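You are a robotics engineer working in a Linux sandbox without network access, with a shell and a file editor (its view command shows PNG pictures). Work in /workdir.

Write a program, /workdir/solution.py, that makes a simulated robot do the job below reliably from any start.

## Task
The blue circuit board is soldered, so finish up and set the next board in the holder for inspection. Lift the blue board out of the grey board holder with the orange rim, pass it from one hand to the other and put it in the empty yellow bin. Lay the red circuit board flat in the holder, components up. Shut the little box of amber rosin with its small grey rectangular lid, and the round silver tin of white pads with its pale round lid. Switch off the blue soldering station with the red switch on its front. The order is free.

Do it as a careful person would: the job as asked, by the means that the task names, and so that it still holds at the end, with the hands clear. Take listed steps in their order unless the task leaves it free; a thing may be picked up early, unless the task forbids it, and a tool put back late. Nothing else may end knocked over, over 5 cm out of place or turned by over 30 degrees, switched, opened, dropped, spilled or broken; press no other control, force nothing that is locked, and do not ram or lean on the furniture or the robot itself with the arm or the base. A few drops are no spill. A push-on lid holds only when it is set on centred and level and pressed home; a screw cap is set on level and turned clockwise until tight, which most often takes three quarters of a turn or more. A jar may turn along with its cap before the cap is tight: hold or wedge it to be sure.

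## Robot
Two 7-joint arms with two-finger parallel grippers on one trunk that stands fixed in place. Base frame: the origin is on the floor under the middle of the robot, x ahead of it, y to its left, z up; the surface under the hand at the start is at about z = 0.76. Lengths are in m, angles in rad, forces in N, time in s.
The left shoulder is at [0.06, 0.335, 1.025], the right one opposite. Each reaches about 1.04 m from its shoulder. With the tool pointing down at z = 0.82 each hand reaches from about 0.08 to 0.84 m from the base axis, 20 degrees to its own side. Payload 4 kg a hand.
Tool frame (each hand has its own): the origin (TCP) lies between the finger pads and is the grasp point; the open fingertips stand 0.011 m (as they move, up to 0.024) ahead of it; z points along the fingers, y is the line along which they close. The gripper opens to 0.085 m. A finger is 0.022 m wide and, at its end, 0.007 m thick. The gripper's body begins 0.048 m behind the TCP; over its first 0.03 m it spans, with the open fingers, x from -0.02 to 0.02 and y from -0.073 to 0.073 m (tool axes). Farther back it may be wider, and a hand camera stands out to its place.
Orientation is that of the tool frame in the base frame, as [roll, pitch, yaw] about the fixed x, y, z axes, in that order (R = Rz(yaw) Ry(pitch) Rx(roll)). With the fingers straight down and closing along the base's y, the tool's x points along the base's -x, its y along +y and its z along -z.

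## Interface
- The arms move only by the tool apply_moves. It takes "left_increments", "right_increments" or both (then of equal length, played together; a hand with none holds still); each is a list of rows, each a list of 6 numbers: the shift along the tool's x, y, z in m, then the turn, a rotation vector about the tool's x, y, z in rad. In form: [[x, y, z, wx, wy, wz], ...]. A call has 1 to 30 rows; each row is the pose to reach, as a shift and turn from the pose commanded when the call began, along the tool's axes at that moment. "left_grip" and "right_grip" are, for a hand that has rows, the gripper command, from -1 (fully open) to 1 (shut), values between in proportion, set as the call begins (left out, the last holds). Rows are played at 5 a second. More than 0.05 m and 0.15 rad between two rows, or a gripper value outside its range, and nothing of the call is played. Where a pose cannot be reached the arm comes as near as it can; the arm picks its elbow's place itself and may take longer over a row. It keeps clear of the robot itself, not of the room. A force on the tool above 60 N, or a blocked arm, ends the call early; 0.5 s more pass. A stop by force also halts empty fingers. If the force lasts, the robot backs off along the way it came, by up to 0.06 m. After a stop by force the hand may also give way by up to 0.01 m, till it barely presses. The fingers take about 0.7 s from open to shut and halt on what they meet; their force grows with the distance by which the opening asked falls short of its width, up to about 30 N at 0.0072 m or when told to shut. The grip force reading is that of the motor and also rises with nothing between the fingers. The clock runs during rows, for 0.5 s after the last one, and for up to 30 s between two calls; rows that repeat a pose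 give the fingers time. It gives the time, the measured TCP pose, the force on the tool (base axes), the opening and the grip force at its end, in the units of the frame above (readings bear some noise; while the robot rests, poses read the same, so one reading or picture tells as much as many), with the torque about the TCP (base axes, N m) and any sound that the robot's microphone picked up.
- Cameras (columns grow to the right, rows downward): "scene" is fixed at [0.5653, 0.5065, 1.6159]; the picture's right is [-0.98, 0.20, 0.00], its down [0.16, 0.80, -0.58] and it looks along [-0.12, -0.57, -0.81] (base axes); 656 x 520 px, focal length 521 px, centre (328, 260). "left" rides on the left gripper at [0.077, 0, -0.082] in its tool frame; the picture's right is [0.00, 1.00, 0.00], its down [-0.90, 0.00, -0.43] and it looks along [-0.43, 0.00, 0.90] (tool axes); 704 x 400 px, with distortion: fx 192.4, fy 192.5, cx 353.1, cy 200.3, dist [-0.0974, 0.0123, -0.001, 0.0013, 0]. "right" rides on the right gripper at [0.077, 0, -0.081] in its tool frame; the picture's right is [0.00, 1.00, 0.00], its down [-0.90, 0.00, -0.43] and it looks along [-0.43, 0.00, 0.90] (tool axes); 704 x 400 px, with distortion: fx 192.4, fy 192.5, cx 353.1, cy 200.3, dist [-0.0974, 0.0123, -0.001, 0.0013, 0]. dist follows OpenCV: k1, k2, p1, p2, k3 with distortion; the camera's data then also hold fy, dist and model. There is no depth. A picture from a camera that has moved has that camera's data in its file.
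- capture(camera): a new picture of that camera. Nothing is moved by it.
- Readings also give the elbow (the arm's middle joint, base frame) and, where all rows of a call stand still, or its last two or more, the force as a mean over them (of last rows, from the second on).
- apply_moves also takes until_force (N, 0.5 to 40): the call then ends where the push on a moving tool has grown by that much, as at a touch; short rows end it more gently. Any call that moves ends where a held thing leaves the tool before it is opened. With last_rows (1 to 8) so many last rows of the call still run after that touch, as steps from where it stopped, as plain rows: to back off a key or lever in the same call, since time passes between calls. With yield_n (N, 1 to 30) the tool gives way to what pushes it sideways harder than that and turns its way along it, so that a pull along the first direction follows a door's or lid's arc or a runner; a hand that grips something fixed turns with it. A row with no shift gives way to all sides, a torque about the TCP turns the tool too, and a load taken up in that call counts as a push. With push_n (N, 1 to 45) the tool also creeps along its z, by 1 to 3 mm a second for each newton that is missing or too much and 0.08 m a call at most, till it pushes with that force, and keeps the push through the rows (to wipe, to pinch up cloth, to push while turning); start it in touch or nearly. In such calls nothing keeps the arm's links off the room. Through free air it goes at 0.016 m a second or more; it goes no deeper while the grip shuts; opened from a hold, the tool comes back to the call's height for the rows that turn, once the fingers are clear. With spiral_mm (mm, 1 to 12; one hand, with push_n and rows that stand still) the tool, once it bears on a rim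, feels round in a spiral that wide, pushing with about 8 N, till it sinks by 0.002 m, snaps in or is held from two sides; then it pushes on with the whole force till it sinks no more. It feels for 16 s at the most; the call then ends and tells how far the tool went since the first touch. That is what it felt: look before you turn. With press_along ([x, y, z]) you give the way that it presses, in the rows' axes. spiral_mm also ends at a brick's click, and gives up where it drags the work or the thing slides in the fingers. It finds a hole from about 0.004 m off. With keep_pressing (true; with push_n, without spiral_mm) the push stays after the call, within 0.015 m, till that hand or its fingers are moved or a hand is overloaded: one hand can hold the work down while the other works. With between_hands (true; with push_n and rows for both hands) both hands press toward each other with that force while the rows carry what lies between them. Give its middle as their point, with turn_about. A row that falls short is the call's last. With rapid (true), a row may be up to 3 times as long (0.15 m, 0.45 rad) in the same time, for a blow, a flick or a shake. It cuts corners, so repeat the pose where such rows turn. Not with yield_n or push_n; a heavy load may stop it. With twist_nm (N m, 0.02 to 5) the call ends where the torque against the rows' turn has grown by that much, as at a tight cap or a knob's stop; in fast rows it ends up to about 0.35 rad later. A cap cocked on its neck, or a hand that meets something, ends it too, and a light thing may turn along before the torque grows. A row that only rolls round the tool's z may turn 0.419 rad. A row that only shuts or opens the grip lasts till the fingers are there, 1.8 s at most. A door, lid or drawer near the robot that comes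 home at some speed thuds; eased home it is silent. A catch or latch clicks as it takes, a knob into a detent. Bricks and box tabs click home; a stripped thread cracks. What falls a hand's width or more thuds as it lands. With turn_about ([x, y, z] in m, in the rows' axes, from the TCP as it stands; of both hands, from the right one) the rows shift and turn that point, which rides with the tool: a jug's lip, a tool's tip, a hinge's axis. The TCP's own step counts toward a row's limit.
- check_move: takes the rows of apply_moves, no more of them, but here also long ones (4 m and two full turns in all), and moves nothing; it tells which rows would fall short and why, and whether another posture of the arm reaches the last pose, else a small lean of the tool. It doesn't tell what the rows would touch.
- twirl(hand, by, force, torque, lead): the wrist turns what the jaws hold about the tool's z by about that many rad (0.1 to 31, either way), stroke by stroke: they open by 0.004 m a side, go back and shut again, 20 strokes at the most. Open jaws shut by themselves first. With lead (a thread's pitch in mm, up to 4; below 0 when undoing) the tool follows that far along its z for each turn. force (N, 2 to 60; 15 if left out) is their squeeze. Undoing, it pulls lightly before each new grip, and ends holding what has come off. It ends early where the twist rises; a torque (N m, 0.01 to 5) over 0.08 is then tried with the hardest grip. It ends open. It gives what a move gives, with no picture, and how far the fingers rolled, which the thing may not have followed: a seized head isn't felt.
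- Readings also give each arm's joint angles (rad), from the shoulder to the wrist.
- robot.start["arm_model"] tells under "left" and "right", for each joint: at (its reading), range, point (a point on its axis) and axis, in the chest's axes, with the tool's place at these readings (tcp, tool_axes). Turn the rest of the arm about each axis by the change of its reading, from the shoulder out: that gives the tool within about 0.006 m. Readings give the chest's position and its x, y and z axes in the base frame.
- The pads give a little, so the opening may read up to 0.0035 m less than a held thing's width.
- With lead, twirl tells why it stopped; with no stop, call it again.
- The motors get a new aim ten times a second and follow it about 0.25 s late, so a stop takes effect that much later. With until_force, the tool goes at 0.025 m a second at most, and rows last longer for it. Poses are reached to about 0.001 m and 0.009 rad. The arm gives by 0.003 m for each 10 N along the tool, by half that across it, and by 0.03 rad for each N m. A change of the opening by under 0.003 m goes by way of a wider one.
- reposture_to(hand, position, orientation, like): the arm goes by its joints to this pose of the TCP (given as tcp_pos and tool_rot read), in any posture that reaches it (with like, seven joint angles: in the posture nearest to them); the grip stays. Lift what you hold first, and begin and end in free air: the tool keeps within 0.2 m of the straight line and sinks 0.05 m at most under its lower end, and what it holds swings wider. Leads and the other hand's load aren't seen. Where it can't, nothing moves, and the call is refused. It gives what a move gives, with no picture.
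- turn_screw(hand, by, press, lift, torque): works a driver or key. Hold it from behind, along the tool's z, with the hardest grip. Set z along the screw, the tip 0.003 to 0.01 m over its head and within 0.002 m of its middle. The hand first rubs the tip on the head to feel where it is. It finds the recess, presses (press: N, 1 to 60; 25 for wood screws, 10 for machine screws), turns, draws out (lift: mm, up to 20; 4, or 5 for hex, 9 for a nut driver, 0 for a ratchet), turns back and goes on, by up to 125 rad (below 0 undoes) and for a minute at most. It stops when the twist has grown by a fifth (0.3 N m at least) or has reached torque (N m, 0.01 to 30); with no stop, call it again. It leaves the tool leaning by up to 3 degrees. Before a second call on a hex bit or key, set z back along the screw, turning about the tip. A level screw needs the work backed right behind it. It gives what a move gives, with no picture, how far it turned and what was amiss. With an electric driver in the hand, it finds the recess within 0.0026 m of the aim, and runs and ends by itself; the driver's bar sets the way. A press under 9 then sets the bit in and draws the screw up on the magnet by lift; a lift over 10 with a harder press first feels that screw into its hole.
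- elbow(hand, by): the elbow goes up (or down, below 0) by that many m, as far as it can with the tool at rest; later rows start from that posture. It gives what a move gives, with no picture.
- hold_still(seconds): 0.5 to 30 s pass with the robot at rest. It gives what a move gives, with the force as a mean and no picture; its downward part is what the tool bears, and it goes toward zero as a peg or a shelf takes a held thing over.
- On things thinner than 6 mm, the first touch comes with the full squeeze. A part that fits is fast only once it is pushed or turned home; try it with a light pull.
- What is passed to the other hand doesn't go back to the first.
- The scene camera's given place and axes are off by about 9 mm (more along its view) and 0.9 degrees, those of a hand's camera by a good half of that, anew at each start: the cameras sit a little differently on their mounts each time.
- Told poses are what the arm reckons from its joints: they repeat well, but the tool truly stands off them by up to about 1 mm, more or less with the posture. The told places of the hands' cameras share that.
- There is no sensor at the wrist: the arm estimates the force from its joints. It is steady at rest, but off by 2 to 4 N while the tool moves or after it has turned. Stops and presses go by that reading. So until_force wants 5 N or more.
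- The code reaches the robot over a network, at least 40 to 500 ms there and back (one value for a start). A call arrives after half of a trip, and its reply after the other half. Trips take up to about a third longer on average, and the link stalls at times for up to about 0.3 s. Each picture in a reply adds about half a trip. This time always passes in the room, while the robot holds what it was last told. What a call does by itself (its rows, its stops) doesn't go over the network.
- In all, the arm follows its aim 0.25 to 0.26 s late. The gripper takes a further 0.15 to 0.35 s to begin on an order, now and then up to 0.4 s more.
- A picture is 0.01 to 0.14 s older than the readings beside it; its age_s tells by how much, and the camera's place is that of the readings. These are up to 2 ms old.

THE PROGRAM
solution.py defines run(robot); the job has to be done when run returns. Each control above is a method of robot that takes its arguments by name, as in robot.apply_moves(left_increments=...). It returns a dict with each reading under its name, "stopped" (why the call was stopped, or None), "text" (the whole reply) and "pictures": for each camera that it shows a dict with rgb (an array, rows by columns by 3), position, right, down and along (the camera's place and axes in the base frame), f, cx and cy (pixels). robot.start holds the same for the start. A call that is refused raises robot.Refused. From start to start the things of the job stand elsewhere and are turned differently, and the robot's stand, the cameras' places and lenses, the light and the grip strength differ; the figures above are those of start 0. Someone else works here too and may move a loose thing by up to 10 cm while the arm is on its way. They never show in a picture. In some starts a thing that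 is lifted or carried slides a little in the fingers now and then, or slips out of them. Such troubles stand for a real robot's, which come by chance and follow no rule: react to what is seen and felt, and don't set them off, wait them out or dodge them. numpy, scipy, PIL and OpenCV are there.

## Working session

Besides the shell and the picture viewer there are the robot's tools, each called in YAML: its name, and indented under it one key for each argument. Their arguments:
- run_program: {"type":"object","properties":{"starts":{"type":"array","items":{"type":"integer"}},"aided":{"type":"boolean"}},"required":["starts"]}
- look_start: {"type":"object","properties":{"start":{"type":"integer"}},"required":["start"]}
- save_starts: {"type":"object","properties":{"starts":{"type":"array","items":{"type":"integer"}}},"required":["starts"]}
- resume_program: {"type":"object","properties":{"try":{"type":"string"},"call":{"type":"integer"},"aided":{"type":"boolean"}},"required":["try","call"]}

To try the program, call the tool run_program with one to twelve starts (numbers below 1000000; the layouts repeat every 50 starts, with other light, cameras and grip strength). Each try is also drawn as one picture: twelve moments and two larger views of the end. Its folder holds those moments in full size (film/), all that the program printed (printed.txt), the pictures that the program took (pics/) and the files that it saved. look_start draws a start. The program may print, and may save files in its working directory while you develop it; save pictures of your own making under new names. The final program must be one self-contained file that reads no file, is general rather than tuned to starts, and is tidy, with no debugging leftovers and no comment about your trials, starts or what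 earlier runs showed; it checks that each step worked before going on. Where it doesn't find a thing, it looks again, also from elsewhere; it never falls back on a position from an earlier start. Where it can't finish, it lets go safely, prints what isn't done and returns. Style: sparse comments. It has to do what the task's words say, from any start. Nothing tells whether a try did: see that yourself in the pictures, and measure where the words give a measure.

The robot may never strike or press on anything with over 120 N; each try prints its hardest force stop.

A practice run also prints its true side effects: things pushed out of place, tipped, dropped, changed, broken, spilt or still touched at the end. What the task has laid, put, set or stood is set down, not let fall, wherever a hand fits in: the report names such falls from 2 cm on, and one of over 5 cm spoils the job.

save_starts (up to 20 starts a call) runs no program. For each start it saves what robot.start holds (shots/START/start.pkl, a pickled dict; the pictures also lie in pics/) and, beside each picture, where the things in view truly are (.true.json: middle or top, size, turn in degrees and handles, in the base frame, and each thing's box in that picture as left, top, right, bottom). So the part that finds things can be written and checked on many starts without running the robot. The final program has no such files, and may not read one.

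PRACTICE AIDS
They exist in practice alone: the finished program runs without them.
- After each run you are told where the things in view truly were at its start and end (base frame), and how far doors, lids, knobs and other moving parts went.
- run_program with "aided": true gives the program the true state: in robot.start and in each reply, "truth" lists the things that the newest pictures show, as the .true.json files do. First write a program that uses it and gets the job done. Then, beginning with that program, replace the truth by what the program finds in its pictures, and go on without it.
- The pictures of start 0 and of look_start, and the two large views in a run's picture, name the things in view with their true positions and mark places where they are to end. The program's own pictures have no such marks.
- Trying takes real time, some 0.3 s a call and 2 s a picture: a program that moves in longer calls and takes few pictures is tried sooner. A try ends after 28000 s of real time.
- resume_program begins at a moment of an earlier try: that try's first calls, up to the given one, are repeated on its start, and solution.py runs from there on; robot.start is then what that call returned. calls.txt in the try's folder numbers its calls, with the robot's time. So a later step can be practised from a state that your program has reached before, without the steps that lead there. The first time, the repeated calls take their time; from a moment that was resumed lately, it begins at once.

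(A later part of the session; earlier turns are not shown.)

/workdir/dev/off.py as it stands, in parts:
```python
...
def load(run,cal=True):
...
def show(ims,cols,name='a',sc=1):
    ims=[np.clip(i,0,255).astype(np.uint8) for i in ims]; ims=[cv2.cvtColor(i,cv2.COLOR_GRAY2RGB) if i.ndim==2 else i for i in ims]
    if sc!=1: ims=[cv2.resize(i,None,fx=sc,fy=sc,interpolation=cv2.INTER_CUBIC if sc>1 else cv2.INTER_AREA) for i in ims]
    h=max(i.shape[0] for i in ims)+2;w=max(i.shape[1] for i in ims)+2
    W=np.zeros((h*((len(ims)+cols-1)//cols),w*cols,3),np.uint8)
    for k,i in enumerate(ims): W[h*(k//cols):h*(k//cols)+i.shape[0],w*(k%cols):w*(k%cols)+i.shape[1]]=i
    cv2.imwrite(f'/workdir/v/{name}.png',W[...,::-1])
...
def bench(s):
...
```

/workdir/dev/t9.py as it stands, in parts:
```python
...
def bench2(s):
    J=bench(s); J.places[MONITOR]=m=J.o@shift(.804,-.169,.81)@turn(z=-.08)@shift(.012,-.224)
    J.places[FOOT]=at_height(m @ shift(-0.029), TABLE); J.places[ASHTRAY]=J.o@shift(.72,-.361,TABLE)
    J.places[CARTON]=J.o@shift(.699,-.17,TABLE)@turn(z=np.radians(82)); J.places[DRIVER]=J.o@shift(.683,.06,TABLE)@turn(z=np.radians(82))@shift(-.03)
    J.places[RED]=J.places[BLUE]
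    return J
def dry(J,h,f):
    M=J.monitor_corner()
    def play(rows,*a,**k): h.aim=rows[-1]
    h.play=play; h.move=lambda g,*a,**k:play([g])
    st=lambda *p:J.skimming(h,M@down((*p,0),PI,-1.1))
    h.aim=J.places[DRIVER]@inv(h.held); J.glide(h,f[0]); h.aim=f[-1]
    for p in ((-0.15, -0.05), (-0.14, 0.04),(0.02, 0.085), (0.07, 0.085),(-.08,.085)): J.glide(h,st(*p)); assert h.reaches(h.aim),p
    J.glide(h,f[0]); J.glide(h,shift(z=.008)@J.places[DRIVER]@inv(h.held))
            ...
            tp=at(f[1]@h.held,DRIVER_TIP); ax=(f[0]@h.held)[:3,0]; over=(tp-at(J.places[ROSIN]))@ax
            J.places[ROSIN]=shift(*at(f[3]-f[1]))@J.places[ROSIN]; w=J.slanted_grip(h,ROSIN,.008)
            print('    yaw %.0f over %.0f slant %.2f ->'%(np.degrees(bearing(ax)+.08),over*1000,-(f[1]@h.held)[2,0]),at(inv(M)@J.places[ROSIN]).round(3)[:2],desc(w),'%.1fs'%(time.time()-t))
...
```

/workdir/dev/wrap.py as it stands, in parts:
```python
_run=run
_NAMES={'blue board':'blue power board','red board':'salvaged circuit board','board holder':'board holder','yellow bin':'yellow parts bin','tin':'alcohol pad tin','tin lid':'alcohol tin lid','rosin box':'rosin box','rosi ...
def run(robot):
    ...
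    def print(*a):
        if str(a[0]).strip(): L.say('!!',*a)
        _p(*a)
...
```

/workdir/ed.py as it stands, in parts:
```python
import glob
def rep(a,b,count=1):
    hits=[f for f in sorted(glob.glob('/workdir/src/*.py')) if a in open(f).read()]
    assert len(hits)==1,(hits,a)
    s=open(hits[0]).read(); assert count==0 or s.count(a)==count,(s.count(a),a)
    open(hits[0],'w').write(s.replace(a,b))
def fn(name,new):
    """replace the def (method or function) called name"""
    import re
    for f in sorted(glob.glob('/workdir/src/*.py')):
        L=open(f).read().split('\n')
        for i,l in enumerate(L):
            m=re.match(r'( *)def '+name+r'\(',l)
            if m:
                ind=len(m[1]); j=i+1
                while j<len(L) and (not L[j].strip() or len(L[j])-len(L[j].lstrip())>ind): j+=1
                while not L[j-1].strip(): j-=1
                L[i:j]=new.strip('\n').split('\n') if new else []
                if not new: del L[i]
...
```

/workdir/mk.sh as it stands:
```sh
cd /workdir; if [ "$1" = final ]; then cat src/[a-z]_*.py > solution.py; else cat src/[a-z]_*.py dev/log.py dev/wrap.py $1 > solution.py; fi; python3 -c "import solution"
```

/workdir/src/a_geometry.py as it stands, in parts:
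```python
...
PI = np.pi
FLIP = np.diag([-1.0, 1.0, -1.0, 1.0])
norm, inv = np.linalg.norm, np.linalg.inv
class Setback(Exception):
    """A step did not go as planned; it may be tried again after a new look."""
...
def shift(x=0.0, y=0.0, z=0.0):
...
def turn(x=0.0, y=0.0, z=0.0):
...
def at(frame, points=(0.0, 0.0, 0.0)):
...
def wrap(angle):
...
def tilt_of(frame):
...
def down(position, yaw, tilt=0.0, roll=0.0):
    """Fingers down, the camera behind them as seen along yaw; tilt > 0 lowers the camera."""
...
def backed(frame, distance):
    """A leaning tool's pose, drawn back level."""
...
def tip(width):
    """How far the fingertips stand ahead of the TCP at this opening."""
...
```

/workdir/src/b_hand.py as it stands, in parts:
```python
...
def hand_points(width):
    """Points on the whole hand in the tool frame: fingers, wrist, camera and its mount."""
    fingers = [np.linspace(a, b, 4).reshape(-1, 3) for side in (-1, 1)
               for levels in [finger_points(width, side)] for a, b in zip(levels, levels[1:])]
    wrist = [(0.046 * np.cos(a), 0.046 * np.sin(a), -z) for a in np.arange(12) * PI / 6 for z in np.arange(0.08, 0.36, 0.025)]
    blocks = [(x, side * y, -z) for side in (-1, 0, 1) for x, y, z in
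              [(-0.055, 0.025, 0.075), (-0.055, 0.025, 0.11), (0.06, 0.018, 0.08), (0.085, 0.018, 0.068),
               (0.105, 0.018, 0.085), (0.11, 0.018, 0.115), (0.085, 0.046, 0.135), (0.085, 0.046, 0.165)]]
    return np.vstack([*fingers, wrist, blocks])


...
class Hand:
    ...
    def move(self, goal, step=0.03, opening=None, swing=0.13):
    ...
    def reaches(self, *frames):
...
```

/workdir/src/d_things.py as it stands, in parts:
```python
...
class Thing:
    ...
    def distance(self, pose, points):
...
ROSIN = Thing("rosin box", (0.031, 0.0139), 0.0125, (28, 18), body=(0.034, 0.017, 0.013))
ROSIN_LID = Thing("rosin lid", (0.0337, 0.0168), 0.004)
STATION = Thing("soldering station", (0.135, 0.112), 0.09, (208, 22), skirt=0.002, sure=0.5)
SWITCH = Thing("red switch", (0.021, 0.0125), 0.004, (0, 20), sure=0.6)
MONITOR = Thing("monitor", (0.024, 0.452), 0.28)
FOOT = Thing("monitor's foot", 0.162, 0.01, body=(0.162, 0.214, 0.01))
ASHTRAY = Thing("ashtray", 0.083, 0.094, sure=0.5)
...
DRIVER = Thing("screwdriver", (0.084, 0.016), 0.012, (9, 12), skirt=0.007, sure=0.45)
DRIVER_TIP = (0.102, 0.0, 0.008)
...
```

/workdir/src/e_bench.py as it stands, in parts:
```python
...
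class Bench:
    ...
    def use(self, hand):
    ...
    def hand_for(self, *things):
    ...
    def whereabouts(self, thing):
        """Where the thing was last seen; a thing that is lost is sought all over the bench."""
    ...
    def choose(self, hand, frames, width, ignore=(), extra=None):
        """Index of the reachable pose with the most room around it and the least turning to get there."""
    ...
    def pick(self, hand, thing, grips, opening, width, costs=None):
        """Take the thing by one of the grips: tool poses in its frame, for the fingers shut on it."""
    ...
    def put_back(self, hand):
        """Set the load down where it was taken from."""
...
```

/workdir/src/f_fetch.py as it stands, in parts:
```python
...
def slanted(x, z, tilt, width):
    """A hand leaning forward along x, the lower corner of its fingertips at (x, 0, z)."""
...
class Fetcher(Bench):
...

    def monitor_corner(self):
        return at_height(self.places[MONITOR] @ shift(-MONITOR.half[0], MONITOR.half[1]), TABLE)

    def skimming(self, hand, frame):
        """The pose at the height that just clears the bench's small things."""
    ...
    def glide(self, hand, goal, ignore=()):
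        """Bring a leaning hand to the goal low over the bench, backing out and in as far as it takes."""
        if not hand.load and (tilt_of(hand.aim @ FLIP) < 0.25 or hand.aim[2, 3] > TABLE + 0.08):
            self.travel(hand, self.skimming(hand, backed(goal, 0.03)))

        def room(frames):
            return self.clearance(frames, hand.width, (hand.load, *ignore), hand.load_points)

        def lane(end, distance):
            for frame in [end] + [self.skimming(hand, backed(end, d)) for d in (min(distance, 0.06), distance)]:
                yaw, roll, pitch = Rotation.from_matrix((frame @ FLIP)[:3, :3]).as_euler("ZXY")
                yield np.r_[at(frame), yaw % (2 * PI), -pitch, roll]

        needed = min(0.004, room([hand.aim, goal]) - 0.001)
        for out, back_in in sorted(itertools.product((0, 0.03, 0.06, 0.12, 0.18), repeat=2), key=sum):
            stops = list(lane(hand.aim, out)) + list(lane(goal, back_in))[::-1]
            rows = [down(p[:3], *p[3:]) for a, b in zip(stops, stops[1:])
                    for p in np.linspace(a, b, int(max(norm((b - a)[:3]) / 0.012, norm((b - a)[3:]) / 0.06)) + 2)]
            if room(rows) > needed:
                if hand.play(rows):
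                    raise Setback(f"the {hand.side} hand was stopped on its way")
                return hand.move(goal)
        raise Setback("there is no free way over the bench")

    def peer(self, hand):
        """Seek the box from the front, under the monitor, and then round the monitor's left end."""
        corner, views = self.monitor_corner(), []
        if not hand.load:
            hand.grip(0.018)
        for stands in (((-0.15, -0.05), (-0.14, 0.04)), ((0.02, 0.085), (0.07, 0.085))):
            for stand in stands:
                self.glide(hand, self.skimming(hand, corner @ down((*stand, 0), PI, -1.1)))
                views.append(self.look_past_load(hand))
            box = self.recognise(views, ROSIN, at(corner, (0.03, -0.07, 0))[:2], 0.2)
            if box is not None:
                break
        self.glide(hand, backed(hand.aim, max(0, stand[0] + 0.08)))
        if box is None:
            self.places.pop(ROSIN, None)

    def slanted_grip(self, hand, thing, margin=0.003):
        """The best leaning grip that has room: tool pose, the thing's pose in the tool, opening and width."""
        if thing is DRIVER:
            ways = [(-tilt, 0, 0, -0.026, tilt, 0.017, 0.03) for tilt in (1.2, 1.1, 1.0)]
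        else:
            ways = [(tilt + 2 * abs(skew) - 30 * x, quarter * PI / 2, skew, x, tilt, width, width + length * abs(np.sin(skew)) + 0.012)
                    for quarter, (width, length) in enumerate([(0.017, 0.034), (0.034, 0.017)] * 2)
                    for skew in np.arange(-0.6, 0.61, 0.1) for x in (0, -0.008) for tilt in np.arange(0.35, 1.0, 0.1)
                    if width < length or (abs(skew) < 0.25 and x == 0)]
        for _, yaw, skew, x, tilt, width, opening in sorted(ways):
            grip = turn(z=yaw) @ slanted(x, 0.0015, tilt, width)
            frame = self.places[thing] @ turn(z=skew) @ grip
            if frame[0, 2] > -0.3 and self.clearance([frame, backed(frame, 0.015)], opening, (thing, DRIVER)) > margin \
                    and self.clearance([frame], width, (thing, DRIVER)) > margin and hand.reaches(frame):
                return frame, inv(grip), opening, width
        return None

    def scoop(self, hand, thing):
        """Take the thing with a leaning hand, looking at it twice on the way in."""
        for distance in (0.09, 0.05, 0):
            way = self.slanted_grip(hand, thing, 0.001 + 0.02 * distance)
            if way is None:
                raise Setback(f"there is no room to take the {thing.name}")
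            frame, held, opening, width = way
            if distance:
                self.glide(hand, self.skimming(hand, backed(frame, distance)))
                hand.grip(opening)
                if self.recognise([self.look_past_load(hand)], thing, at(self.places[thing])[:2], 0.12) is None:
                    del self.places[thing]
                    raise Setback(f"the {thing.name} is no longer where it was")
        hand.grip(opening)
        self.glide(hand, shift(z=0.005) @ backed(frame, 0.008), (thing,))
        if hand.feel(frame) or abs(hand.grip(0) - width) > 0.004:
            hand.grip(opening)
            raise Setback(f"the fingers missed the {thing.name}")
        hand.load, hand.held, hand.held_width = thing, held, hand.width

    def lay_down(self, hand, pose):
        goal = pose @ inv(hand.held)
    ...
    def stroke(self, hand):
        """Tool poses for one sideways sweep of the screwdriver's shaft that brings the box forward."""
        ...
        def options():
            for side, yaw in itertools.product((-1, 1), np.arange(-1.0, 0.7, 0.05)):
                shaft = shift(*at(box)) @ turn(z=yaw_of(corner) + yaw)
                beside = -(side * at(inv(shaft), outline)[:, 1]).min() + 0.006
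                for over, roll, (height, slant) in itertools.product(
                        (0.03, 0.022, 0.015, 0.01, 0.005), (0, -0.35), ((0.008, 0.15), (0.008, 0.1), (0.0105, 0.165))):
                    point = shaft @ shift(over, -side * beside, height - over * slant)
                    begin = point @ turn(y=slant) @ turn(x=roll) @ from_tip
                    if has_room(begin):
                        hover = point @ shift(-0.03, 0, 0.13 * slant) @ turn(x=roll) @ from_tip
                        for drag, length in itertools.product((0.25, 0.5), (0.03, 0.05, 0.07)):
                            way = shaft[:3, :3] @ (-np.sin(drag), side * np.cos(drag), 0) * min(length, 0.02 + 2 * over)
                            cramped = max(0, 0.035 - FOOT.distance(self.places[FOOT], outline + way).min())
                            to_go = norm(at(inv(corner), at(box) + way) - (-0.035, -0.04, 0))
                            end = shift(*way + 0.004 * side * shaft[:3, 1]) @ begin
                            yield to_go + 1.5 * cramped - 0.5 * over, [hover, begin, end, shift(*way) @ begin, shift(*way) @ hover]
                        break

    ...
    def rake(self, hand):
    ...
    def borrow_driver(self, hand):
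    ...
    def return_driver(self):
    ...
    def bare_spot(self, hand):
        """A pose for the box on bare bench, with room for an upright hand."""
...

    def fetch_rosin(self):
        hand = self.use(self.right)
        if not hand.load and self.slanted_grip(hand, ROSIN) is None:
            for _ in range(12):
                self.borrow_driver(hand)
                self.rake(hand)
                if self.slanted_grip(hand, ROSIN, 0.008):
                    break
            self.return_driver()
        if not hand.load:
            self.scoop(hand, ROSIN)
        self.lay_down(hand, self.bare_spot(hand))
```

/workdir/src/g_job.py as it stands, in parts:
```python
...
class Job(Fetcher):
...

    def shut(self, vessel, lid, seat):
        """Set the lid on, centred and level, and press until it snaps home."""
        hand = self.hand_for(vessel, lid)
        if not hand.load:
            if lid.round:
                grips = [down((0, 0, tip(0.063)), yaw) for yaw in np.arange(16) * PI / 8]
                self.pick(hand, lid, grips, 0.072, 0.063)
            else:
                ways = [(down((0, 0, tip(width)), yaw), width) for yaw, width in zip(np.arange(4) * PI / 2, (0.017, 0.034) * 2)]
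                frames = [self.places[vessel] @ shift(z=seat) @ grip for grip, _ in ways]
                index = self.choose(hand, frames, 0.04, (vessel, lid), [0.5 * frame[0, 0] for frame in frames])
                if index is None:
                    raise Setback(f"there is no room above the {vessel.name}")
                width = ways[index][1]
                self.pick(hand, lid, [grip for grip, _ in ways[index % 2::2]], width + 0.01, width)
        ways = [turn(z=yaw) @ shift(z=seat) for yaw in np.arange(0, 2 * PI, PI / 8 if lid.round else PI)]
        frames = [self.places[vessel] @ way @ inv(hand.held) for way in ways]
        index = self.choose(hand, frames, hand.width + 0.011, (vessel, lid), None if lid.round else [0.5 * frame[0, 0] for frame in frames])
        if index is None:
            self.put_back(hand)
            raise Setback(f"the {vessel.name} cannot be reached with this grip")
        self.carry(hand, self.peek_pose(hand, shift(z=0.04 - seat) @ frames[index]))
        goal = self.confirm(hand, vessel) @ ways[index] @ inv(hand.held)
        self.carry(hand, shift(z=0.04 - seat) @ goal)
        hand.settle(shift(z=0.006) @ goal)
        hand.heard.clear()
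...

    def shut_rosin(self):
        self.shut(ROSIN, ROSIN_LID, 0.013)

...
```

```bash
cd /workdir && cat > /tmp/dbg.py <<'E'
__name__='x'; exec(open('/workdir/dev/t9.py').read())
J=bench2(5); h=J.right; M=J.monitor_corner(); d=J.slanted_grip(h,DRIVER); h.load,h.held=DRIVER,d[1]; h.readings['right_width']=.018
f=J.stroke(h)
def cl(frames,width,ignore=(),load=np.zeros((0,3))):
    shape = np.vstack([hand_points(width), load]); points = np.vstack([at(frame, shape) for frame in frames])
    D={t.name:t.distance(p,points) for t,p in J.places.items() if t not in ignore}; n=min(D,key=lambda n:D[n].min()); i=D[n].argmin()
    print(n,round(D[n].min(),4),i//len(shape),len(frames),shape[i%len(shape)].round(3),at(inv(M),points[i]).round(3)); return D[n].min()
J.clearance=cl
dry(J,h,f)
E
python3 /tmp/dbg.py 2>&1 | head -30
```

```text
carton 0.0053 0 2 [-0.055  0.025 -0.11 ] [-0.126  0.02   0.023]
soldering station -0.0249 13 49 [0.054 0.001 0.135] [-0.055  0.253  0.039]
soldering station -0.0232 14 50 [ 0.053 -0.002  0.136] [-0.052  0.252  0.037]
soldering station -0.0086 13 50 [ 0.053 -0.002  0.136] [-0.07   0.236  0.037]
soldering station -0.0253 14 53 [0.054 0.001 0.135] [-0.055  0.254  0.039]
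soldering station -0.0086 13 51 [0.053 0.002 0.136] [-0.07   0.237  0.037]
carton 0.0038 3 52 [-0.055  0.025 -0.075] [-0.126  0.021  0.022]
soldering station -0.0099 14 54 [ 0.053 -0.002  0.136] [-0.068  0.237  0.037]
carton 0.0038 3 53 [-0.055  0.025 -0.075] [-0.126  0.021  0.022]
soldering station -0.0242 16 58 [ 0.053 -0.002  0.136] [-0.052  0.253  0.037]
carton 0.0038 3 56 [-0.055  0.025 -0.075] [-0.126  0.021  0.022]
carton 0.0038 3 57 [-0.055  0.025 -0.075] [-0.126  0.021  0.022]
soldering station -0.0112 15 59 [0.051 0.001 0.136] [-0.067  0.239  0.035]
carton 0.0038 3 58 [-0.055  0.025 -0.075] [-0.126  0.021  0.022]
soldering station -0.0238 17 63 [0.053 0.002 0.136] [-0.056  0.255  0.037]
carton 0.0038 3 61 [-0.055  0.025 -0.075] [-0.126  0.021  0.022]
carton 0.0038 3 61 [-0.055  0.025 -0.075] [-0.126  0.021  0.022]
carton 0.0038 3 61 [-0.055  0.025 -0.075] [-0.126  0.021  0.022]
soldering station -0.0127 17 64 [ 0.054 -0.001  0.135] [-0.066  0.24   0.039]
carton 0.0038 3 62 [-0.055  0.025 -0.075] [-0.126  0.021  0.022]
soldering station 0.0032 17 66 [ 0.051 -0.001  0.136] [-0.08   0.224  0.035]
carton 0.0038 3 66 [-0.055  0.025 -0.075] [-0.126  0.021  0.022]
carton 0.0038 3 65 [-0.055  0.025 -0.075] [-0.126  0.021  0.022]
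carton 0.0038 3 71 [-0.055  0.025 -0.075] [-0.126  0.021  0.022]
carton 0.0038 3 70 [-0.055  0.025 -0.075] [-0.126  0.021  0.022]
carton 0.0038 3 75 [-0.055  0.025 -0.075] [-0.126  0.021  0.022]
Traceback (most recent call last):
  File "/tmp/dbg.py", line 9, in <module>
    dry(J,h,f)
    ~~~^^^^^^^
```

```bash
cd /workdir && python3 - <<'E'
from ed import *
rep('room([hand.aim, goal]) - 0.001','room([hand.aim, goal]) - 0.0015')
rep('(208, 22), skirt=0.002, sure=0.5)','(208, 22), skirt=0.002, body=(0.17, 0.115, 0.095), sure=0.5)')
rep('''thing, held, hand.width
''','''thing, held, hand.width
        hand.move(shift(z=0.008) @ backed(frame, 0.012), 0.004)
''')
s=open('/workdir/dev/t9.py').read()
s=s.replace("h.aim=J.places[DRIVER]@inv(h.held);","h.aim=shift(z=.008)@backed(J.places[DRIVER]@inv(h.held),.012);")
open('/workdir/dev/t9.py','w').write(s)
E
python3 dev/t9.py 2>&1 | tail -40
```

```text
5 [ 0.073 -0.065] None | driver True 0.6s
    yaw -37 over 30 slant 0.15 -> [ 0.046 -0.078] None 2.1s
    yaw 6 over 30 slant 0.15 -> [ 0.018 -0.036] None 1.5s
    yaw 23 over 30 slant 0.15 -> [-0.006 -0.018] head -44 tilt 0.95 open 49 w 34 1.1s
12 [ 0.065 -0.059] None | driver True 0.5s
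    yaw -49 over 30 slant 0.15 -> [-0.004 -0.074] None 1.8s
    yaw 14 over 30 slant 0.15 -> [-0.038 -0.038] head 1 tilt 0.65 open 49 w 34 1.2s
38 [ 0.071 -0.023] None | driver True 0.8s
    yaw -34 over 30 slant 0.15 -> [ 0.009 -0.055] None 1.4s
    yaw 23 over 30 slant 0.10 -> [-0.031 -0.024] head 2 tilt 0.75 open 49 w 34 1.2s
30 [ 0.105 -0.116] None | driver True 2.4s
    yaw -20 over 22 slant 0.15 -> [ 0.096 -0.053] None 3.2s
    yaw -32 over 30 slant 0.10 -> [ 0.053 -0.078] None 1.7s
    yaw 9 over 15 slant 0.15 -> [ 0.022 -0.038] None 1.3s
    yaw -40 over 30 slant 0.15 -> [-0.002 -0.055] None 1.6s
    yaw 26 over 30 slant 0.15 -> [-0.027 -0.038] head -31 tilt 0.75 open 46 w 34 1.1s
9 [ 0.107 -0.173] None | driver True 4.0s
    the screwdriver does not reach the rosin box
21 [ 0.101 -0.183] None | driver True 1.4s
    the screwdriver does not reach the rosin box
```

```bash
cd /workdir && cat > /tmp/dbg.py <<'E'
__name__='x'; exec(open('/workdir/dev/t9.py').read())
J=bench2(int(sys.argv[1])); h=J.right; M=J.monitor_corner(); d=J.slanted_grip(h,DRIVER); h.load,h.held=DRIVER,d[1]; h.readings['right_width']=.018
print(tilt_of(d[0]@FLIP))
def cl(frames,width,ignore=(),load=np.zeros((0,3))):
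    shape = np.vstack([hand_points(width), load]); points = np.vstack([at(frame, shape) for frame in frames])
    D={t.name:t.distance(p,points) for t,p in J.places.items() if t not in ignore}; n=min(D,key=lambda n:D[n].min()); i=D[n].argmin()
    if D[n].min()>0 or len(frames)>1: print(n,round(D[n].min(),4),i//len(shape),len(frames),shape[i%len(shape)].round(3),at(inv(M),points[i]).round(3),h.reaches(*frames))
    return D[n].min()
J.clearance=cl
f=J.stroke(h)
dry(J,h,f)
E
python3 /tmp/dbg.py 9 2>&1 | head -30
```

```text
1.1
monitor 0.0014 0 1 [ 0.013 -0.031 -0.012] [-0.001 -0.067  0.054] True
monitor 0.0018 0 1 [ 0.013 -0.031 -0.012] [-0.002 -0.074  0.053] True
monitor 0.0025 0 1 [0.011 0.022 0.004] [-0.002 -0.128  0.048] True
ashtray 0.0003 0 1 [-0.02   0.065 -0.05 ] [-0.073 -0.159  0.067] True
ashtray 0.001 0 1 [-0.02   0.065 -0.05 ] [-0.075 -0.158  0.076] True
monitor's foot 0.0014 0 1 [0.002 0.004 0.054] [ 0.028 -0.135  0.011] True
monitor 0.0032 0 1 [0.011 0.018 0.018] [-0.001 -0.133  0.047] True
monitor's foot 0.0003 0 1 [0.013 0.004 0.075] [ 0.035 -0.158  0.01 ] True
ashtray 0.0006 0 1 [-0.018  0.055 -0.04 ] [-0.082 -0.16   0.075] True
ashtray -0.0133 2 5 [-0.018  0.055 -0.04 ] [-0.078 -0.174  0.06 ] True
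ashtray -0.0067 2 5 [-0.018  0.055 -0.04 ] [-0.084 -0.169  0.06 ] True
ashtray -0.0186 2 5 [ 0.018  0.055 -0.04 ] [-0.069 -0.177  0.073] True
ashtray -0.0144 2 5 [ 0.02   0.065 -0.05 ] [-0.085 -0.179  0.08 ] True
ashtray -0.0165 2 5 [-0.018  0.055 -0.04 ] [-0.085 -0.181  0.07 ] True
ashtray -0.0165 2 5 [-0.018  0.055 -0.04 ] [-0.085 -0.181  0.07 ] True
ashtray -0.0165 2 5 [-0.018  0.055 -0.04 ] [-0.085 -0.181  0.07 ] True
ashtray -0.0101 2 5 [-0.016  0.046 -0.03 ] [-0.08  -0.171  0.063] True
ashtray -0.0101 2 5 [-0.016  0.046 -0.03 ] [-0.08  -0.171  0.063] True
ashtray -0.0101 2 5 [-0.016  0.046 -0.03 ] [-0.08  -0.171  0.063] True
ashtray -0.0215 2 5 [ 0.018  0.055 -0.04 ] [-0.075 -0.185  0.073] True
ashtray -0.0215 2 5 [ 0.018  0.055 -0.04 ] [-0.075 -0.185  0.073] True
ashtray -0.016 2 5 [ 0.018  0.055 -0.04 ] [-0.082 -0.179  0.073] True
ashtray -0.016 2 5 [ 0.018  0.055 -0.04 ] [-0.082 -0.179  0.073] True
ashtray -0.0243 2 5 [-0.016  0.046 -0.03 ] [-0.077 -0.186  0.053] True
ashtray -0.0243 2 5 [-0.016  0.046 -0.03 ] [-0.077 -0.186  0.053] True
ashtray -0.0149 2 5 [ 0.016  0.046 -0.03 ] [-0.068 -0.174  0.078] True
ashtray -0.0149 2 5 [ 0.016  0.046 -0.03 ] [-0.068 -0.174  0.078] True
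Traceback (most recent call last):
  File "/tmp/dbg.py", line 10, in <module>
```

```bash
cd /workdir && cat dev/e20.py; ls runs/016_start30/film runs/011_start0 ; cat > /tmp/dbg2.py <<'E'
exec(open('/workdir/dev/off.py').read())
ims=[]
for s in (0,3,17,27,12,24,26,33):
    J=bench(s); p=pickle.load(open(f'shots/{s}/start.pkl','rb'))['pictures']['scene']
    R=np.array([p['right'],p['down'],p['along']])
    for h in J.hands:
        q=(at(h.pose,hand_points(.085))-p['position'])@R.T; u=q[:,:2]/q[:,2:]*p['f']+(p['cx'],p['cy'])
        c=(at(h.pose,(0.02,0,-.09))-p['position'])@R.T; c=c[:2]/c[2]*p['f']+(p['cx'],p['cy'])
        A=np.array([[2,0,175-2*c[0]],[0,2,175-2*c[1]]]); im=cv2.warpAffine(np.asarray(p['rgb']),A,(350,350),flags=cv2.INTER_CUBIC)
        for x in u[-24:]: cv2.circle(im,tuple((A@(*x,1)).astype(int).tolist()),1,(0,255,0),-1)
        ims.append(255*(im/255)**.7)
show(ims[:12],4,'a')
E
python3 /tmp/dbg2.py
```

```text
def run(robot):
    L=Log(robot); B=Bench(L)
    try:
        L.say(robot.start['left_joint angles'],robot.start['right_joint angles'])
        B.park(B.right); h=B.left
        for *p,y,t in SURVEY['left']:
            h.swing(down(p,y,t)); h.play([h.aim]); L.say('  aim',p)
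        for f in (down((.42,-.06,.87),1.57,-.95),down((.28,.33,.9),-1.57,-.45),down((.28,.33,.9),0.5,-.45),down((.28,.33,.9),1.57,-.45),down((.27,.17,.89),3)):
            h.swing(f); L.say('---')
        B.park(h)
    except Exception: L.say(_tb.format_exc())
    L.close()
runs/011_start0:
calls.txt
film
film.png
log.txt
pics
printed.txt
shots.pkl
solution.py

runs/016_start30/film:
00_0s.png
01_17s.png
02_28s.png
03_41s.png
04_57s.png
05_64s.png
06_77s.png
07_83s.png
08_96s.png
09_107s.png
10_115s.png
11_126s.png
```

View /workdir/v/a.png

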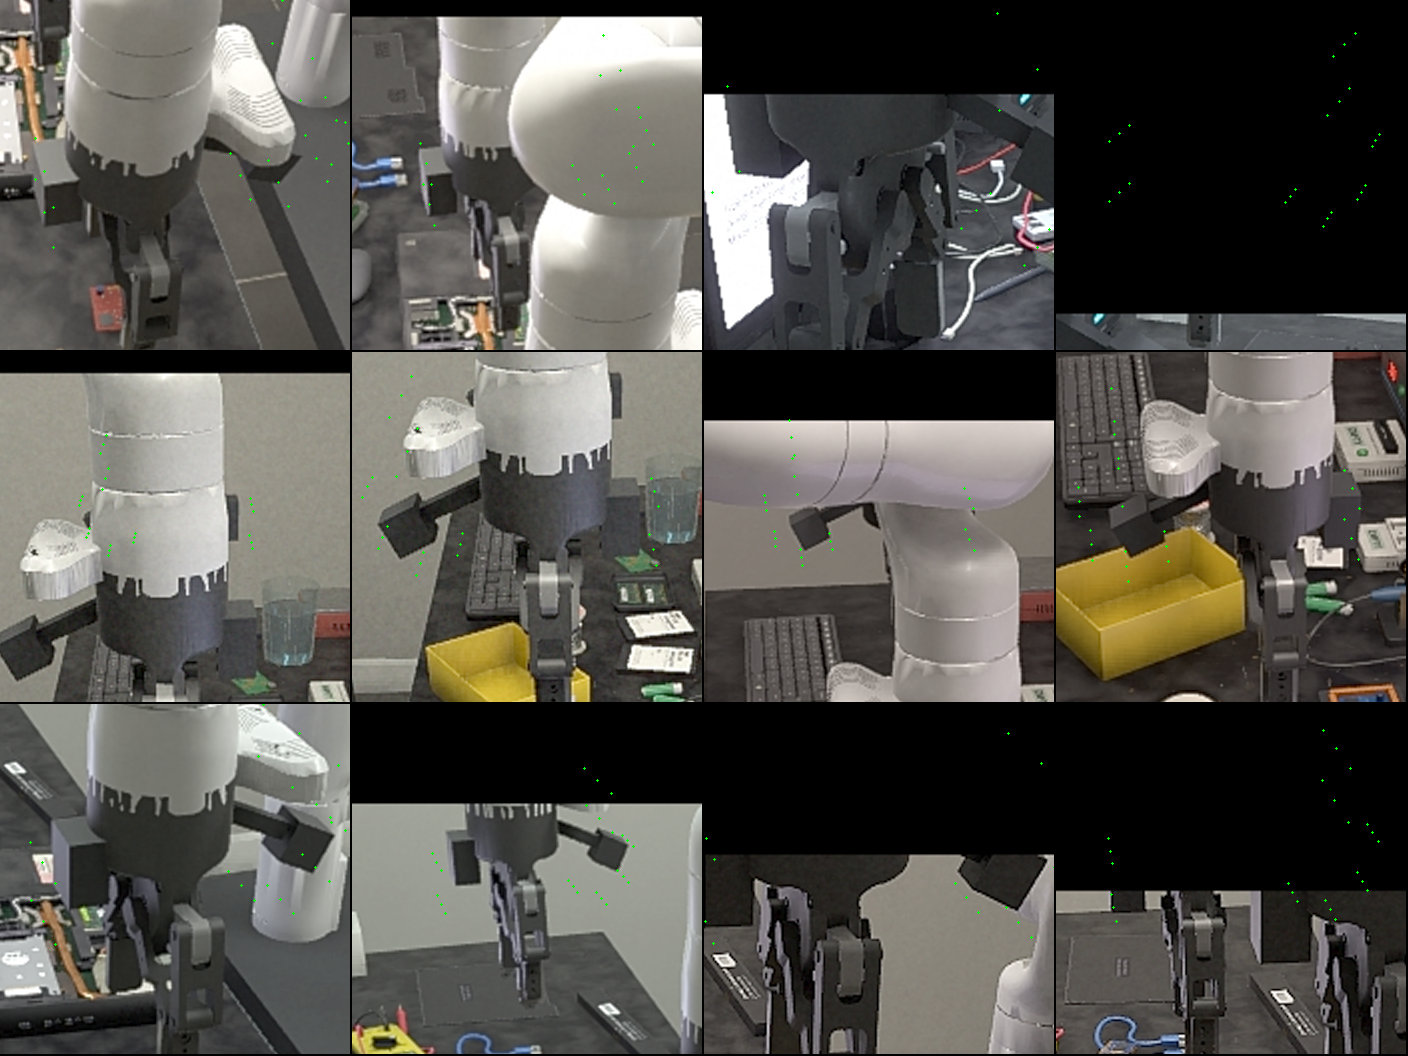

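```bash
cd /workdir && python3 - <<'E'
from ed import *
rep('''[(-0.055, 0.025, 0.075), (-0.055, 0.025, 0.11), (0.06, 0.018, 0.08), (0.085, 0.018, 0.068),
               (0.105, 0.018, 0.085), (0.11, 0.018, 0.115),''','''[(-0.055, 0.016, 0.075), (-0.055, 0.016, 0.115), (0.062, 0.015, 0.086), (0.089, 0.015, 0.074),
               (0.097, 0.015, 0.088), (0.105, 0.015, 0.104),''')
E
cat > dev/t10.py <<'E'
__name__='x'; exec(open('/workdir/dev/t9.py').read())
P=hand_points(.018); P=P[P[:,2]>-.17]
for s in (9,21):
  J=bench2(s); M=J.monitor_corner(); box=J.places[ROSIN]; outline=at(box,ROSIN.hull)
  for tilt,gx in ((1.15,-.026),(1.15,-.029),(1.2,-.029)):
    held=inv(slanted(gx,.001,tilt,.017)); best=[]; Q=np.vstack([P,at(held,DRIVER.hull)]); ft=inv(held@shift(*DRIVER_TIP))
    for yaw,roll,slant in itertools.product(np.arange(-.6,-.3,.025),(0,-.15,-.3,-.45,-.6),(.1,.12,.14,.16,.18)):
        shaft=shift(*at(box))@turn(z=yaw-.08); beside=at(inv(shaft),outline)[:,1].max()+.006
        for over in np.arange(.02,0,-.002):
            p=at(shaft@shift(over,-beside,.0105-over*slant)@turn(y=slant)@turn(x=roll)@ft,Q)
            if all(t.distance(J.places[t],p).min()>.0015 for t in (MONITOR,ASHTRAY,FOOT)): best.append((round(over*1000),round(yaw,3).item(),roll,slant)); break
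    print(s,tilt,gx,len(best),sorted(best)[::-1][:7])
E
python3 dev/t10.py
```

```text
9 1.15 -0.026 46 [(10, -0.45, -0.6, 0.16), (10, -0.475, -0.45, 0.18), (10, -0.475, -0.45, 0.16), (10, -0.5, -0.3, 0.18), (10, -0.5, -0.3, 0.16), (10, -0.5, -0.45, 0.16), (10, -0.525, -0.3, 0.16)]
9 1.15 -0.029 61 [(12, -0.475, -0.45, 0.18), (12, -0.5, -0.3, 0.18), (12, -0.525, -0.15, 0.16), (10, -0.45, -0.45, 0.16), (10, -0.45, -0.6, 0.18), (10, -0.45, -0.6, 0.16), (10, -0.475, -0.3, 0.18)]
9 1.2 -0.029 73 [(14, -0.5, -0.3, 0.18), (12, -0.475, -0.45, 0.18), (12, -0.5, -0.45, 0.18), (12, -0.525, -0.15, 0.16), (12, -0.525, -0.3, 0.18), (12, -0.55, -0.15, 0.16), (10, -0.45, -0.45, 0.16)]
21 1.15 -0.026 55 [(12, -0.5, -0.3, 0.18), (10, -0.45, -0.6, 0.16), (10, -0.475, -0.45, 0.18), (10, -0.475, -0.45, 0.16), (10, -0.5, -0.3, 0.16), (10, -0.5, -0.45, 0.18), (10, -0.5, -0.45, 0.16)]
21 1.15 -0.029 66 [(14, -0.475, -0.45, 0.18), (14, -0.5, -0.3, 0.18), (14, -0.525, -0.3, 0.18), (12, -0.45, -0.6, 0.18), (12, -0.5, -0.45, 0.18), (12, -0.55, -0.15, 0.16), (10, -0.45, -0.6, 0.16)]
21 1.2 -0.029 74 [(16, -0.5, -0.3, 0.18), (16, -0.5, -0.45, 0.18), (16, -0.525, -0.45, 0.18), (14, -0.475, -0.45, 0.18), (14, -0.525, -0.3, 0.18), (12, -0.45, -0.6, 0.18), (12, -0.475, -0.6, 0.18)]
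```

```bash
cd /workdir && python3 - <<'E'
from ed import *
rep('(0.03, 0.022, 0.015, 0.01, 0.005), (0, -0.35), ((0.008, 0.15), (0.008, 0.1), (0.0105, 0.165))','(0.03, 0.022, 0.015, 0.011, 0.007), (0, -0.3), ((0.008, 0.15), (0.008, 0.1), (0.0095, 0.18))')
rep('0.162, 0.01, body=(0.162, 0.214, 0.01))','0.162, 0.009, body=(0.162, 0.214, 0.009))')
rep('-0.026, tilt, 0.017, 0.03) for tilt in (1.2, 1.1, 1.0)]','-0.028, tilt, 0.017, 0.03) for tilt in np.arange(1.15, 0.3, -0.1)]')
rep('slanted(x, 0.0015,','slanted(x, 0.0012,')
rep('corner @ down((*stand, 0), PI, -1.1)','corner @ down((*stand, 0), PI, -1.15)')
fn('fetch_rosin','''    def free_hands(self):
        for hand in self.hands:
            if hand.load is ROSIN:
                self.lay_down(hand, self.bare_spot(hand))
            elif hand.load not in (None, DRIVER):
                self.put_back(hand)
        self.return_driver()

    def fetch_rosin(self):
        hand = self.use(self.right)
        for _ in range(12):
            if self.slanted_grip(hand, ROSIN, 0.006 if hand.load else 0.003):
                break
            self.borrow_driver(hand)
            self.rake(hand)
        self.return_driver()
        self.scoop(hand, ROSIN)
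        self.lay_down(hand, self.bare_spot(hand))
''')
rep('''            if lid.round:
                grips = [down((0, 0, tip(0.063)), yaw) for yaw in np.arange(16) * PI / 8]
                self.pick(hand, lid, grips, 0.072, 0.063)
            else:
                ways = [(down((0, 0, tip(width)), yaw), width) for yaw, width in zip(np.arange(4) * PI / 2, (0.017, 0.034) * 2)]
                frames = [self.places[vessel] @ shift(z=seat) @ grip for grip, _ in ways]
                index = self.choose(hand, frames, 0.04, (vessel, lid), [0.5 * frame[0, 0] for frame in frames])
                if index is None:
                    raise Setback(f"there is no room above the {vessel.name}")
                width = ways[index][1]
                self.pick(hand, lid, [grip for grip, _ in ways[index % 2::2]], width + 0.01, width)
''','''            grips, width = self.lid_grips(hand, vessel, lid)
            if not grips:
                raise Setback(f"there is no room above the {vessel.name}")
            self.pick(hand, lid, grips, width + 0.01, width)
''')
rep('''    def shut(self, vessel, lid, seat):''','''    def lid_grips(self, hand, vessel, lid):
        """The grips on the lid that leave the hand room above the vessel, and their width."""
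        if lid.round:
            return [down((0, 0, tip(0.063)), yaw) for yaw in np.arange(16) * PI / 8], 0.063
        widths = (0.017, 0.034) * 2
        grips = [down((0, 0, tip(width)), quarter * PI / 2) for quarter, width in enumerate(widths)]
        index = self.choose(hand, [self.places[vessel] @ shift(z=vessel.top) @ grip for grip in grips], 0.04, (vessel, lid))
        return ([], 0) if index is None else (grips[index % 2::2], widths[index])

    def shut(self, vessel, lid, seat):''')
rep(', (vessel, lid), None if lid.round else [0.5 * frame[0, 0] for frame in frames])',', (vessel, lid))')
fn('shut_rosin','''    def rosin_in_the_open(self):
        return (ROSIN in self.places and self.right.load is not ROSIN and self.driver_home is None
                and self.lid_grips(self.hand_for(ROSIN, ROSIN_LID), ROSIN, ROSIN_LID)[0])

    def shut_rosin(self):
        if not self.rosin_in_the_open():
            self.free_hands()
            self.peer(self.use(self.right))
            self.whereabouts(ROSIN)
            if not self.rosin_in_the_open():
                self.fetch_rosin()
        self.shut(ROSIN, ROSIN_LID, 0.013)
''')
rep('''    def monitor_corner(self):
''','''    def monitor_corner(self):
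        if MONITOR not in self.places:
            raise Setback("the monitor could not be made out")
''')
s=open('/workdir/dev/t9.py').read().replace("PI,-1.1)","PI,-1.15)").replace("ROSIN,.008","ROSIN,.006")
open('/workdir/dev/t9.py','w').write(s)
s=open('/workdir/dev/wrap.py').read().replace("'brush':'dust brush'","'screwdriver':'cross screwdriver'")
open('/workdir/dev/wrap.py','w').write(s)
E
cat > dev/only_rosin.py <<'E'

Job.switch_off=Job.shut_tin=Job.bin_blue_board=Job.seat_red_board=lambda s:None
E
python3 dev/t9.py 2>&1 | tail -40; sh mk.sh dev/only_rosin.py
```

```text
5 [ 0.073 -0.065] None | driver True 0.5s
    yaw -37 over 30 slant 0.15 -> [ 0.046 -0.078] None 1.7s
    yaw 6 over 30 slant 0.15 -> [ 0.018 -0.036] None 2.2s
    yaw 23 over 30 slant 0.15 -> [-0.006 -0.018] head -44 tilt 0.95 open 49 w 34 2.0s
12 [ 0.065 -0.059] None | driver True 1.1s
    yaw -49 over 30 slant 0.15 -> [-0.004 -0.074] head 1 tilt 0.85 open 49 w 34 2.6s
38 [ 0.071 -0.023] None | driver True 1.7s
    yaw -34 over 30 slant 0.15 -> [ 0.009 -0.055] head 2 tilt 0.95 open 49 w 34 2.2s
30 [ 0.105 -0.116] None | driver True 4.0s
    yaw -14 over 30 slant 0.15 -> [ 0.088 -0.048] None 3.5s
    yaw -34 over 30 slant 0.15 -> [ 0.044 -0.071] None 1.7s
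    yaw 9 over 30 slant 0.15 -> [ 0.013 -0.031] None 1.4s
    yaw -40 over 30 slant 0.15 -> [-0.015 -0.042] head -31 tilt 0.85 open 46 w 34 1.4s
9 [ 0.107 -0.173] None | driver True 4.7s
    the screwdriver does not reach the rosin box
21 [ 0.101 -0.183] None | driver True 1.9s
    yaw -29 over 11 slant 0.18 -> [ 0.101 -0.141] None 4.0s
Traceback (most recent call last):
  File "/workdir/dev/t9.py", line 28, in <module>
    dry(J,h,f)
    ~~~^^^^^^^
  File "/workdir/dev/t9.py", line 13, in dry
    h.aim=shift(z=.008)@backed(J.places[DRIVER]@inv(h.held),.012); J.glide(h,f[0]); h.aim=f[-1]
                                                                   ~~~~~~~^^^^^^^^
  File "/workdir/src/f_fetch.py", line 47, in glide
    raise Setback("there is no free way over the bench")
Setback: there is no free way over the bench
```

```bash
cd /workdir && python3 /tmp/dbg.py 9 2>&1 | grep -v "^ashtray -0.0[12]" | head -24;  sed -i 's/^f=J.stroke(h)/J.places[ROSIN]=shift(*at(M,(.101,-.141,0))-at(J.places[ROSIN]))@J.places[ROSIN] if len(sys.argv)>2 else J.places[ROSIN]\nf=J.stroke(h)/' /tmp/dbg.py; python3 /tmp/dbg.py 21 x 2>&1 | tail -40 | head -32
```

```text
1.15
monitor 0.0019 0 1 [ 0.016 -0.046 -0.03 ] [-0.001 -0.032  0.049] True
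monitor 0.0023 0 1 [ 0.016 -0.046 -0.03 ] [-0.001 -0.041  0.048] True
monitor 0.0026 0 1 [ 0.012  0.009 -0.004] [ 0.001 -0.11   0.047] True
monitor's foot 0.0032 0 1 [-0.008  0.005  0.034] [ 0.019 -0.127  0.012] True
ashtray 0.0011 0 1 [-0.02   0.065 -0.05 ] [-0.082 -0.16   0.061] True
ashtray 0.0017 0 1 [-0.02   0.065 -0.05 ] [-0.083 -0.159  0.071] True
monitor's foot 0.001 0 1 [0.012 0.004 0.078] [ 0.037 -0.159  0.01 ] True
monitor's foot 0.0 0 1 [ 0.012 -0.005  0.078] [ 0.041 -0.154  0.009] True
ashtray 0.0004 0 1 [ 0.02   0.065 -0.05 ] [-0.083 -0.161  0.086] True
monitor's foot 0.0 0 1 [ 0.012 -0.005  0.078] [ 0.04  -0.157  0.009] True
monitor 0.0026 0 1 [ 0.012 -0.027 -0.004] [-0.003 -0.095  0.051] True
monitor 0.0006 0 1 [ 0.012 -0.027 -0.004] [ 0.001 -0.105  0.049] True
monitor's foot 0.0028 0 1 [ 0.012 -0.005  0.078] [ 0.043 -0.163  0.012] True
monitor 0.001 2 5 [ 0.012 -0.027 -0.004] [-0.001 -0.057  0.05 ] True
monitor 0.001 2 5 [ 0.012 -0.027 -0.004] [-0.001 -0.057  0.05 ] True
monitor 0.001 2 5 [ 0.012 -0.027 -0.004] [-0.001 -0.069  0.05 ] True
monitor -0.0008 2 5 [ 0.012 -0.027 -0.004] [ 0.001 -0.058  0.051] True
monitor -0.0008 2 5 [ 0.012 -0.027 -0.004] [ 0.001 -0.058  0.051] True
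monitor -0.0055 2 5 [ 0.089 -0.015 -0.074] [ 0.005 -0.036  0.152] True
monitor -0.0055 2 5 [ 0.089 -0.015 -0.074] [ 0.005 -0.036  0.152] True
monitor -0.0008 2 5 [ 0.012 -0.027 -0.004] [ 0.001 -0.062  0.051] True
monitor -0.0033 2 5 [ 0.013 -0.031 -0.012] [ 0.003 -0.062  0.054] True
monitor -0.0067 2 5 [ 0.089 -0.015 -0.074] [ 0.007 -0.036  0.153] True
monitor's foot 0.0018 0 1 [-0.008  0.005  0.034] [ 0.011 -0.123  0.009] True
monitor 0.0031 0 1 [0.011 0.02  0.011] [-0.001 -0.133  0.047] True
monitor's foot 0.0024 0 1 [0.007 0.004 0.067] [ 0.036 -0.143  0.011] True
monitor's foot 0.0012 0 1 [ 0.007 -0.005  0.067] [ 0.027 -0.136  0.01 ] True
monitor's foot 0.0018 0 1 [ 0.007 -0.005  0.067] [ 0.023 -0.135  0.011] True
monitor 0.0031 1 5 [0.011 0.02  0.011] [-0.001 -0.133  0.047] True
carton 0.0057 1 2 [-0.02  -0.065 -0.063] [-0.081 -0.017  0.024] True
soldering station -0.0104 9 43 [0.048 0.002 0.14 ] [-0.086  0.241  0.037] True
soldering station -0.01 10 44 [ 0.048 -0.002  0.14 ] [-0.083  0.235  0.037] True
monitor 0.0034 39 45 [0.016 0.004 0.05 ] [ 0.005 -0.123  0.047] True
soldering station -0.0113 10 47 [0.05  0.001 0.14 ] [-0.084  0.236  0.039] True
monitor 0.0034 39 46 [0.026 0.004 0.071] [ 0.001 -0.117  0.047] True
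monitor 0.0034 41 47 [0.016 0.004 0.05 ] [ 0.005 -0.123  0.047] True
carton 0.0034 47 49 [-0.02  -0.065 -0.05 ] [-0.079 -0.018  0.021] True
monitor 0.0034 41 48 [0.026 0.004 0.071] [ 0.001 -0.117  0.047] True
soldering station -0.0083 11 52 [ 0.048 -0.002  0.14 ] [-0.087  0.233  0.037] True
carton 0.0034 49 51 [-0.02  -0.065 -0.05 ] [-0.079 -0.018  0.021] True
monitor 0.0034 46 52 [0.016 0.004 0.05 ] [ 0.005 -0.123  0.047] True
carton 0.0034 52 54 [-0.02  -0.065 -0.05 ] [-0.079 -0.018  0.021] True
monitor 0.0034 46 53 [0.026 0.004 0.071] [ 0.001 -0.117  0.047] True
soldering station -0.0052 12 56 [ 0.05  -0.001  0.14 ] [-0.09   0.229  0.039] True
carton 0.0034 54 56 [-0.02  -0.065 -0.05 ] [-0.079 -0.018  0.021] True
carton 0.0034 54 56 [-0.02  -0.065 -0.05 ] [-0.079 -0.018  0.021] True
monitor 0.0034 50 56 [0.016 0.004 0.05 ] [ 0.005 -0.123  0.047] True
carton 0.0034 56 58 [-0.02  -0.065 -0.05 ] [-0.079 -0.018  0.021] True
monitor 0.0034 50 57 [0.026 0.004 0.071] [ 0.001 -0.117  0.047] True
carton 0.0034 58 60 [-0.02  -0.065 -0.05 ] [-0.079 -0.018  0.021] True
carton 0.0034 59 61 [-0.02  -0.065 -0.05 ] [-0.079 -0.018  0.021] True
carton 0.0034 58 60 [-0.02  -0.065 -0.05 ] [-0.079 -0.018  0.021] True
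carton 0.0034 63 65 [-0.02  -0.065 -0.05 ] [-0.079 -0.018  0.021] True
carton 0.0034 63 65 [-0.02  -0.065 -0.05 ] [-0.079 -0.018  0.021] True
carton 0.0034 67 69 [-0.02  -0.065 -0.05 ] [-0.079 -0.018  0.021] True
```

```bash
cd /workdir && python3 - <<'E'
from ed import *
rep('''        needed = min(0.004, room([hand.aim, goal]) - 0.0015)
        for out, back_in in sorted(itertools.product((0, 0.03, 0.06, 0.12, 0.18), repeat=2), key=sum):
            stops = list(lane(hand.aim, out)) + list(lane(goal, back_in))[::-1]
            rows = [down(p[:3], *p[3:]) for a, b in zip(stops, stops[1:])
                    for p in np.linspace(a, b, int(max(norm((b - a)[:3]) / 0.012, norm((b - a)[3:]) / 0.06)) + 2)]
            if room(rows) > needed:
                if hand.play(rows):
                    raise Setback(f"the {hand.side} hand was stopped on its way")
                return hand.move(goal)
        raise Setback("there is no free way over the bench")
''','''        def course(out, back_in):
            stops = list(lane(hand.aim, out)) + list(lane(goal, back_in))[::-1]
            return [down(p[:3], *p[3:]) for a, b in zip(stops, stops[1:])
                    for p in np.linspace(a, b, int(max(norm((b - a)[:3]) / 0.012, norm((b - a)[3:]) / 0.06)) + 2)]

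        rows = max((course(*lengths) for lengths in itertools.product((0, 0.03, 0.06, 0.12, 0.18), repeat=2)),
                   key=lambda rows: min(room(rows), 0.012) - 5e-5 * len(rows))
        if room(rows) < min(0.001, room([hand.aim]) - 0.001) or hand.play(rows):
            raise Setback("there is no free way over the bench")
        hand.move(goal)
''')
rep('''                        for drag, length in itertools.product((0.25, 0.5), (0.03, 0.05, 0.07)):''','''                        for drag, length in itertools.product((0.3, 0.55), (0.03, 0.05, 0.07)):''')
rep('''                            end = shift(*way + 0.004 * side * shaft[:3, 1]) @ begin
''','''                            end = shift(*way * (1 + 0.005 / norm(way))) @ begin
''')
E
python3 dev/t9.py 2>&1 | tail -14; sh mk.sh dev/only_rosin.py
```

```text
30 [ 0.105 -0.116] None | driver True 4.1s
    yaw -14 over 30 slant 0.15 -> [ 0.085 -0.049] None 7.8s
    yaw -34 over 30 slant 0.15 -> [ 0.039 -0.069] None 5.7s
    yaw 11 over 22 slant 0.15 -> [-0.005 -0.023] head -20 tilt 0.85 open 49 w 34 5.2s
9 [ 0.107 -0.173] None | driver True 3.6s
    yaw -29 over 11 slant 0.18 -> [ 0.105 -0.131] None 10.2s
    yaw -20 over 30 slant 0.15 -> [ 0.091 -0.062] None 8.6s
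    yaw -46 over 30 slant 0.15 -> [ 0.042 -0.073] None 6.3s
    yaw 9 over 30 slant 0.15 -> [ 0.01  -0.035] None 6.0s
    yaw -49 over 30 slant 0.15 -> [-0.039 -0.044] head -7 tilt 0.65 open 46 w 34 6.3s
21 [ 0.101 -0.183] None | driver True 1.3s
    yaw -29 over 11 slant 0.18 -> [ 0.099 -0.141] None 9.0s
    yaw -20 over 30 slant 0.15 -> [ 0.085 -0.072] None 7.6s
    yaw -49 over 30 slant 0.15 -> [ 0.016 -0.084] head -15 tilt 0.95 open 36 w 17 6.6s
```

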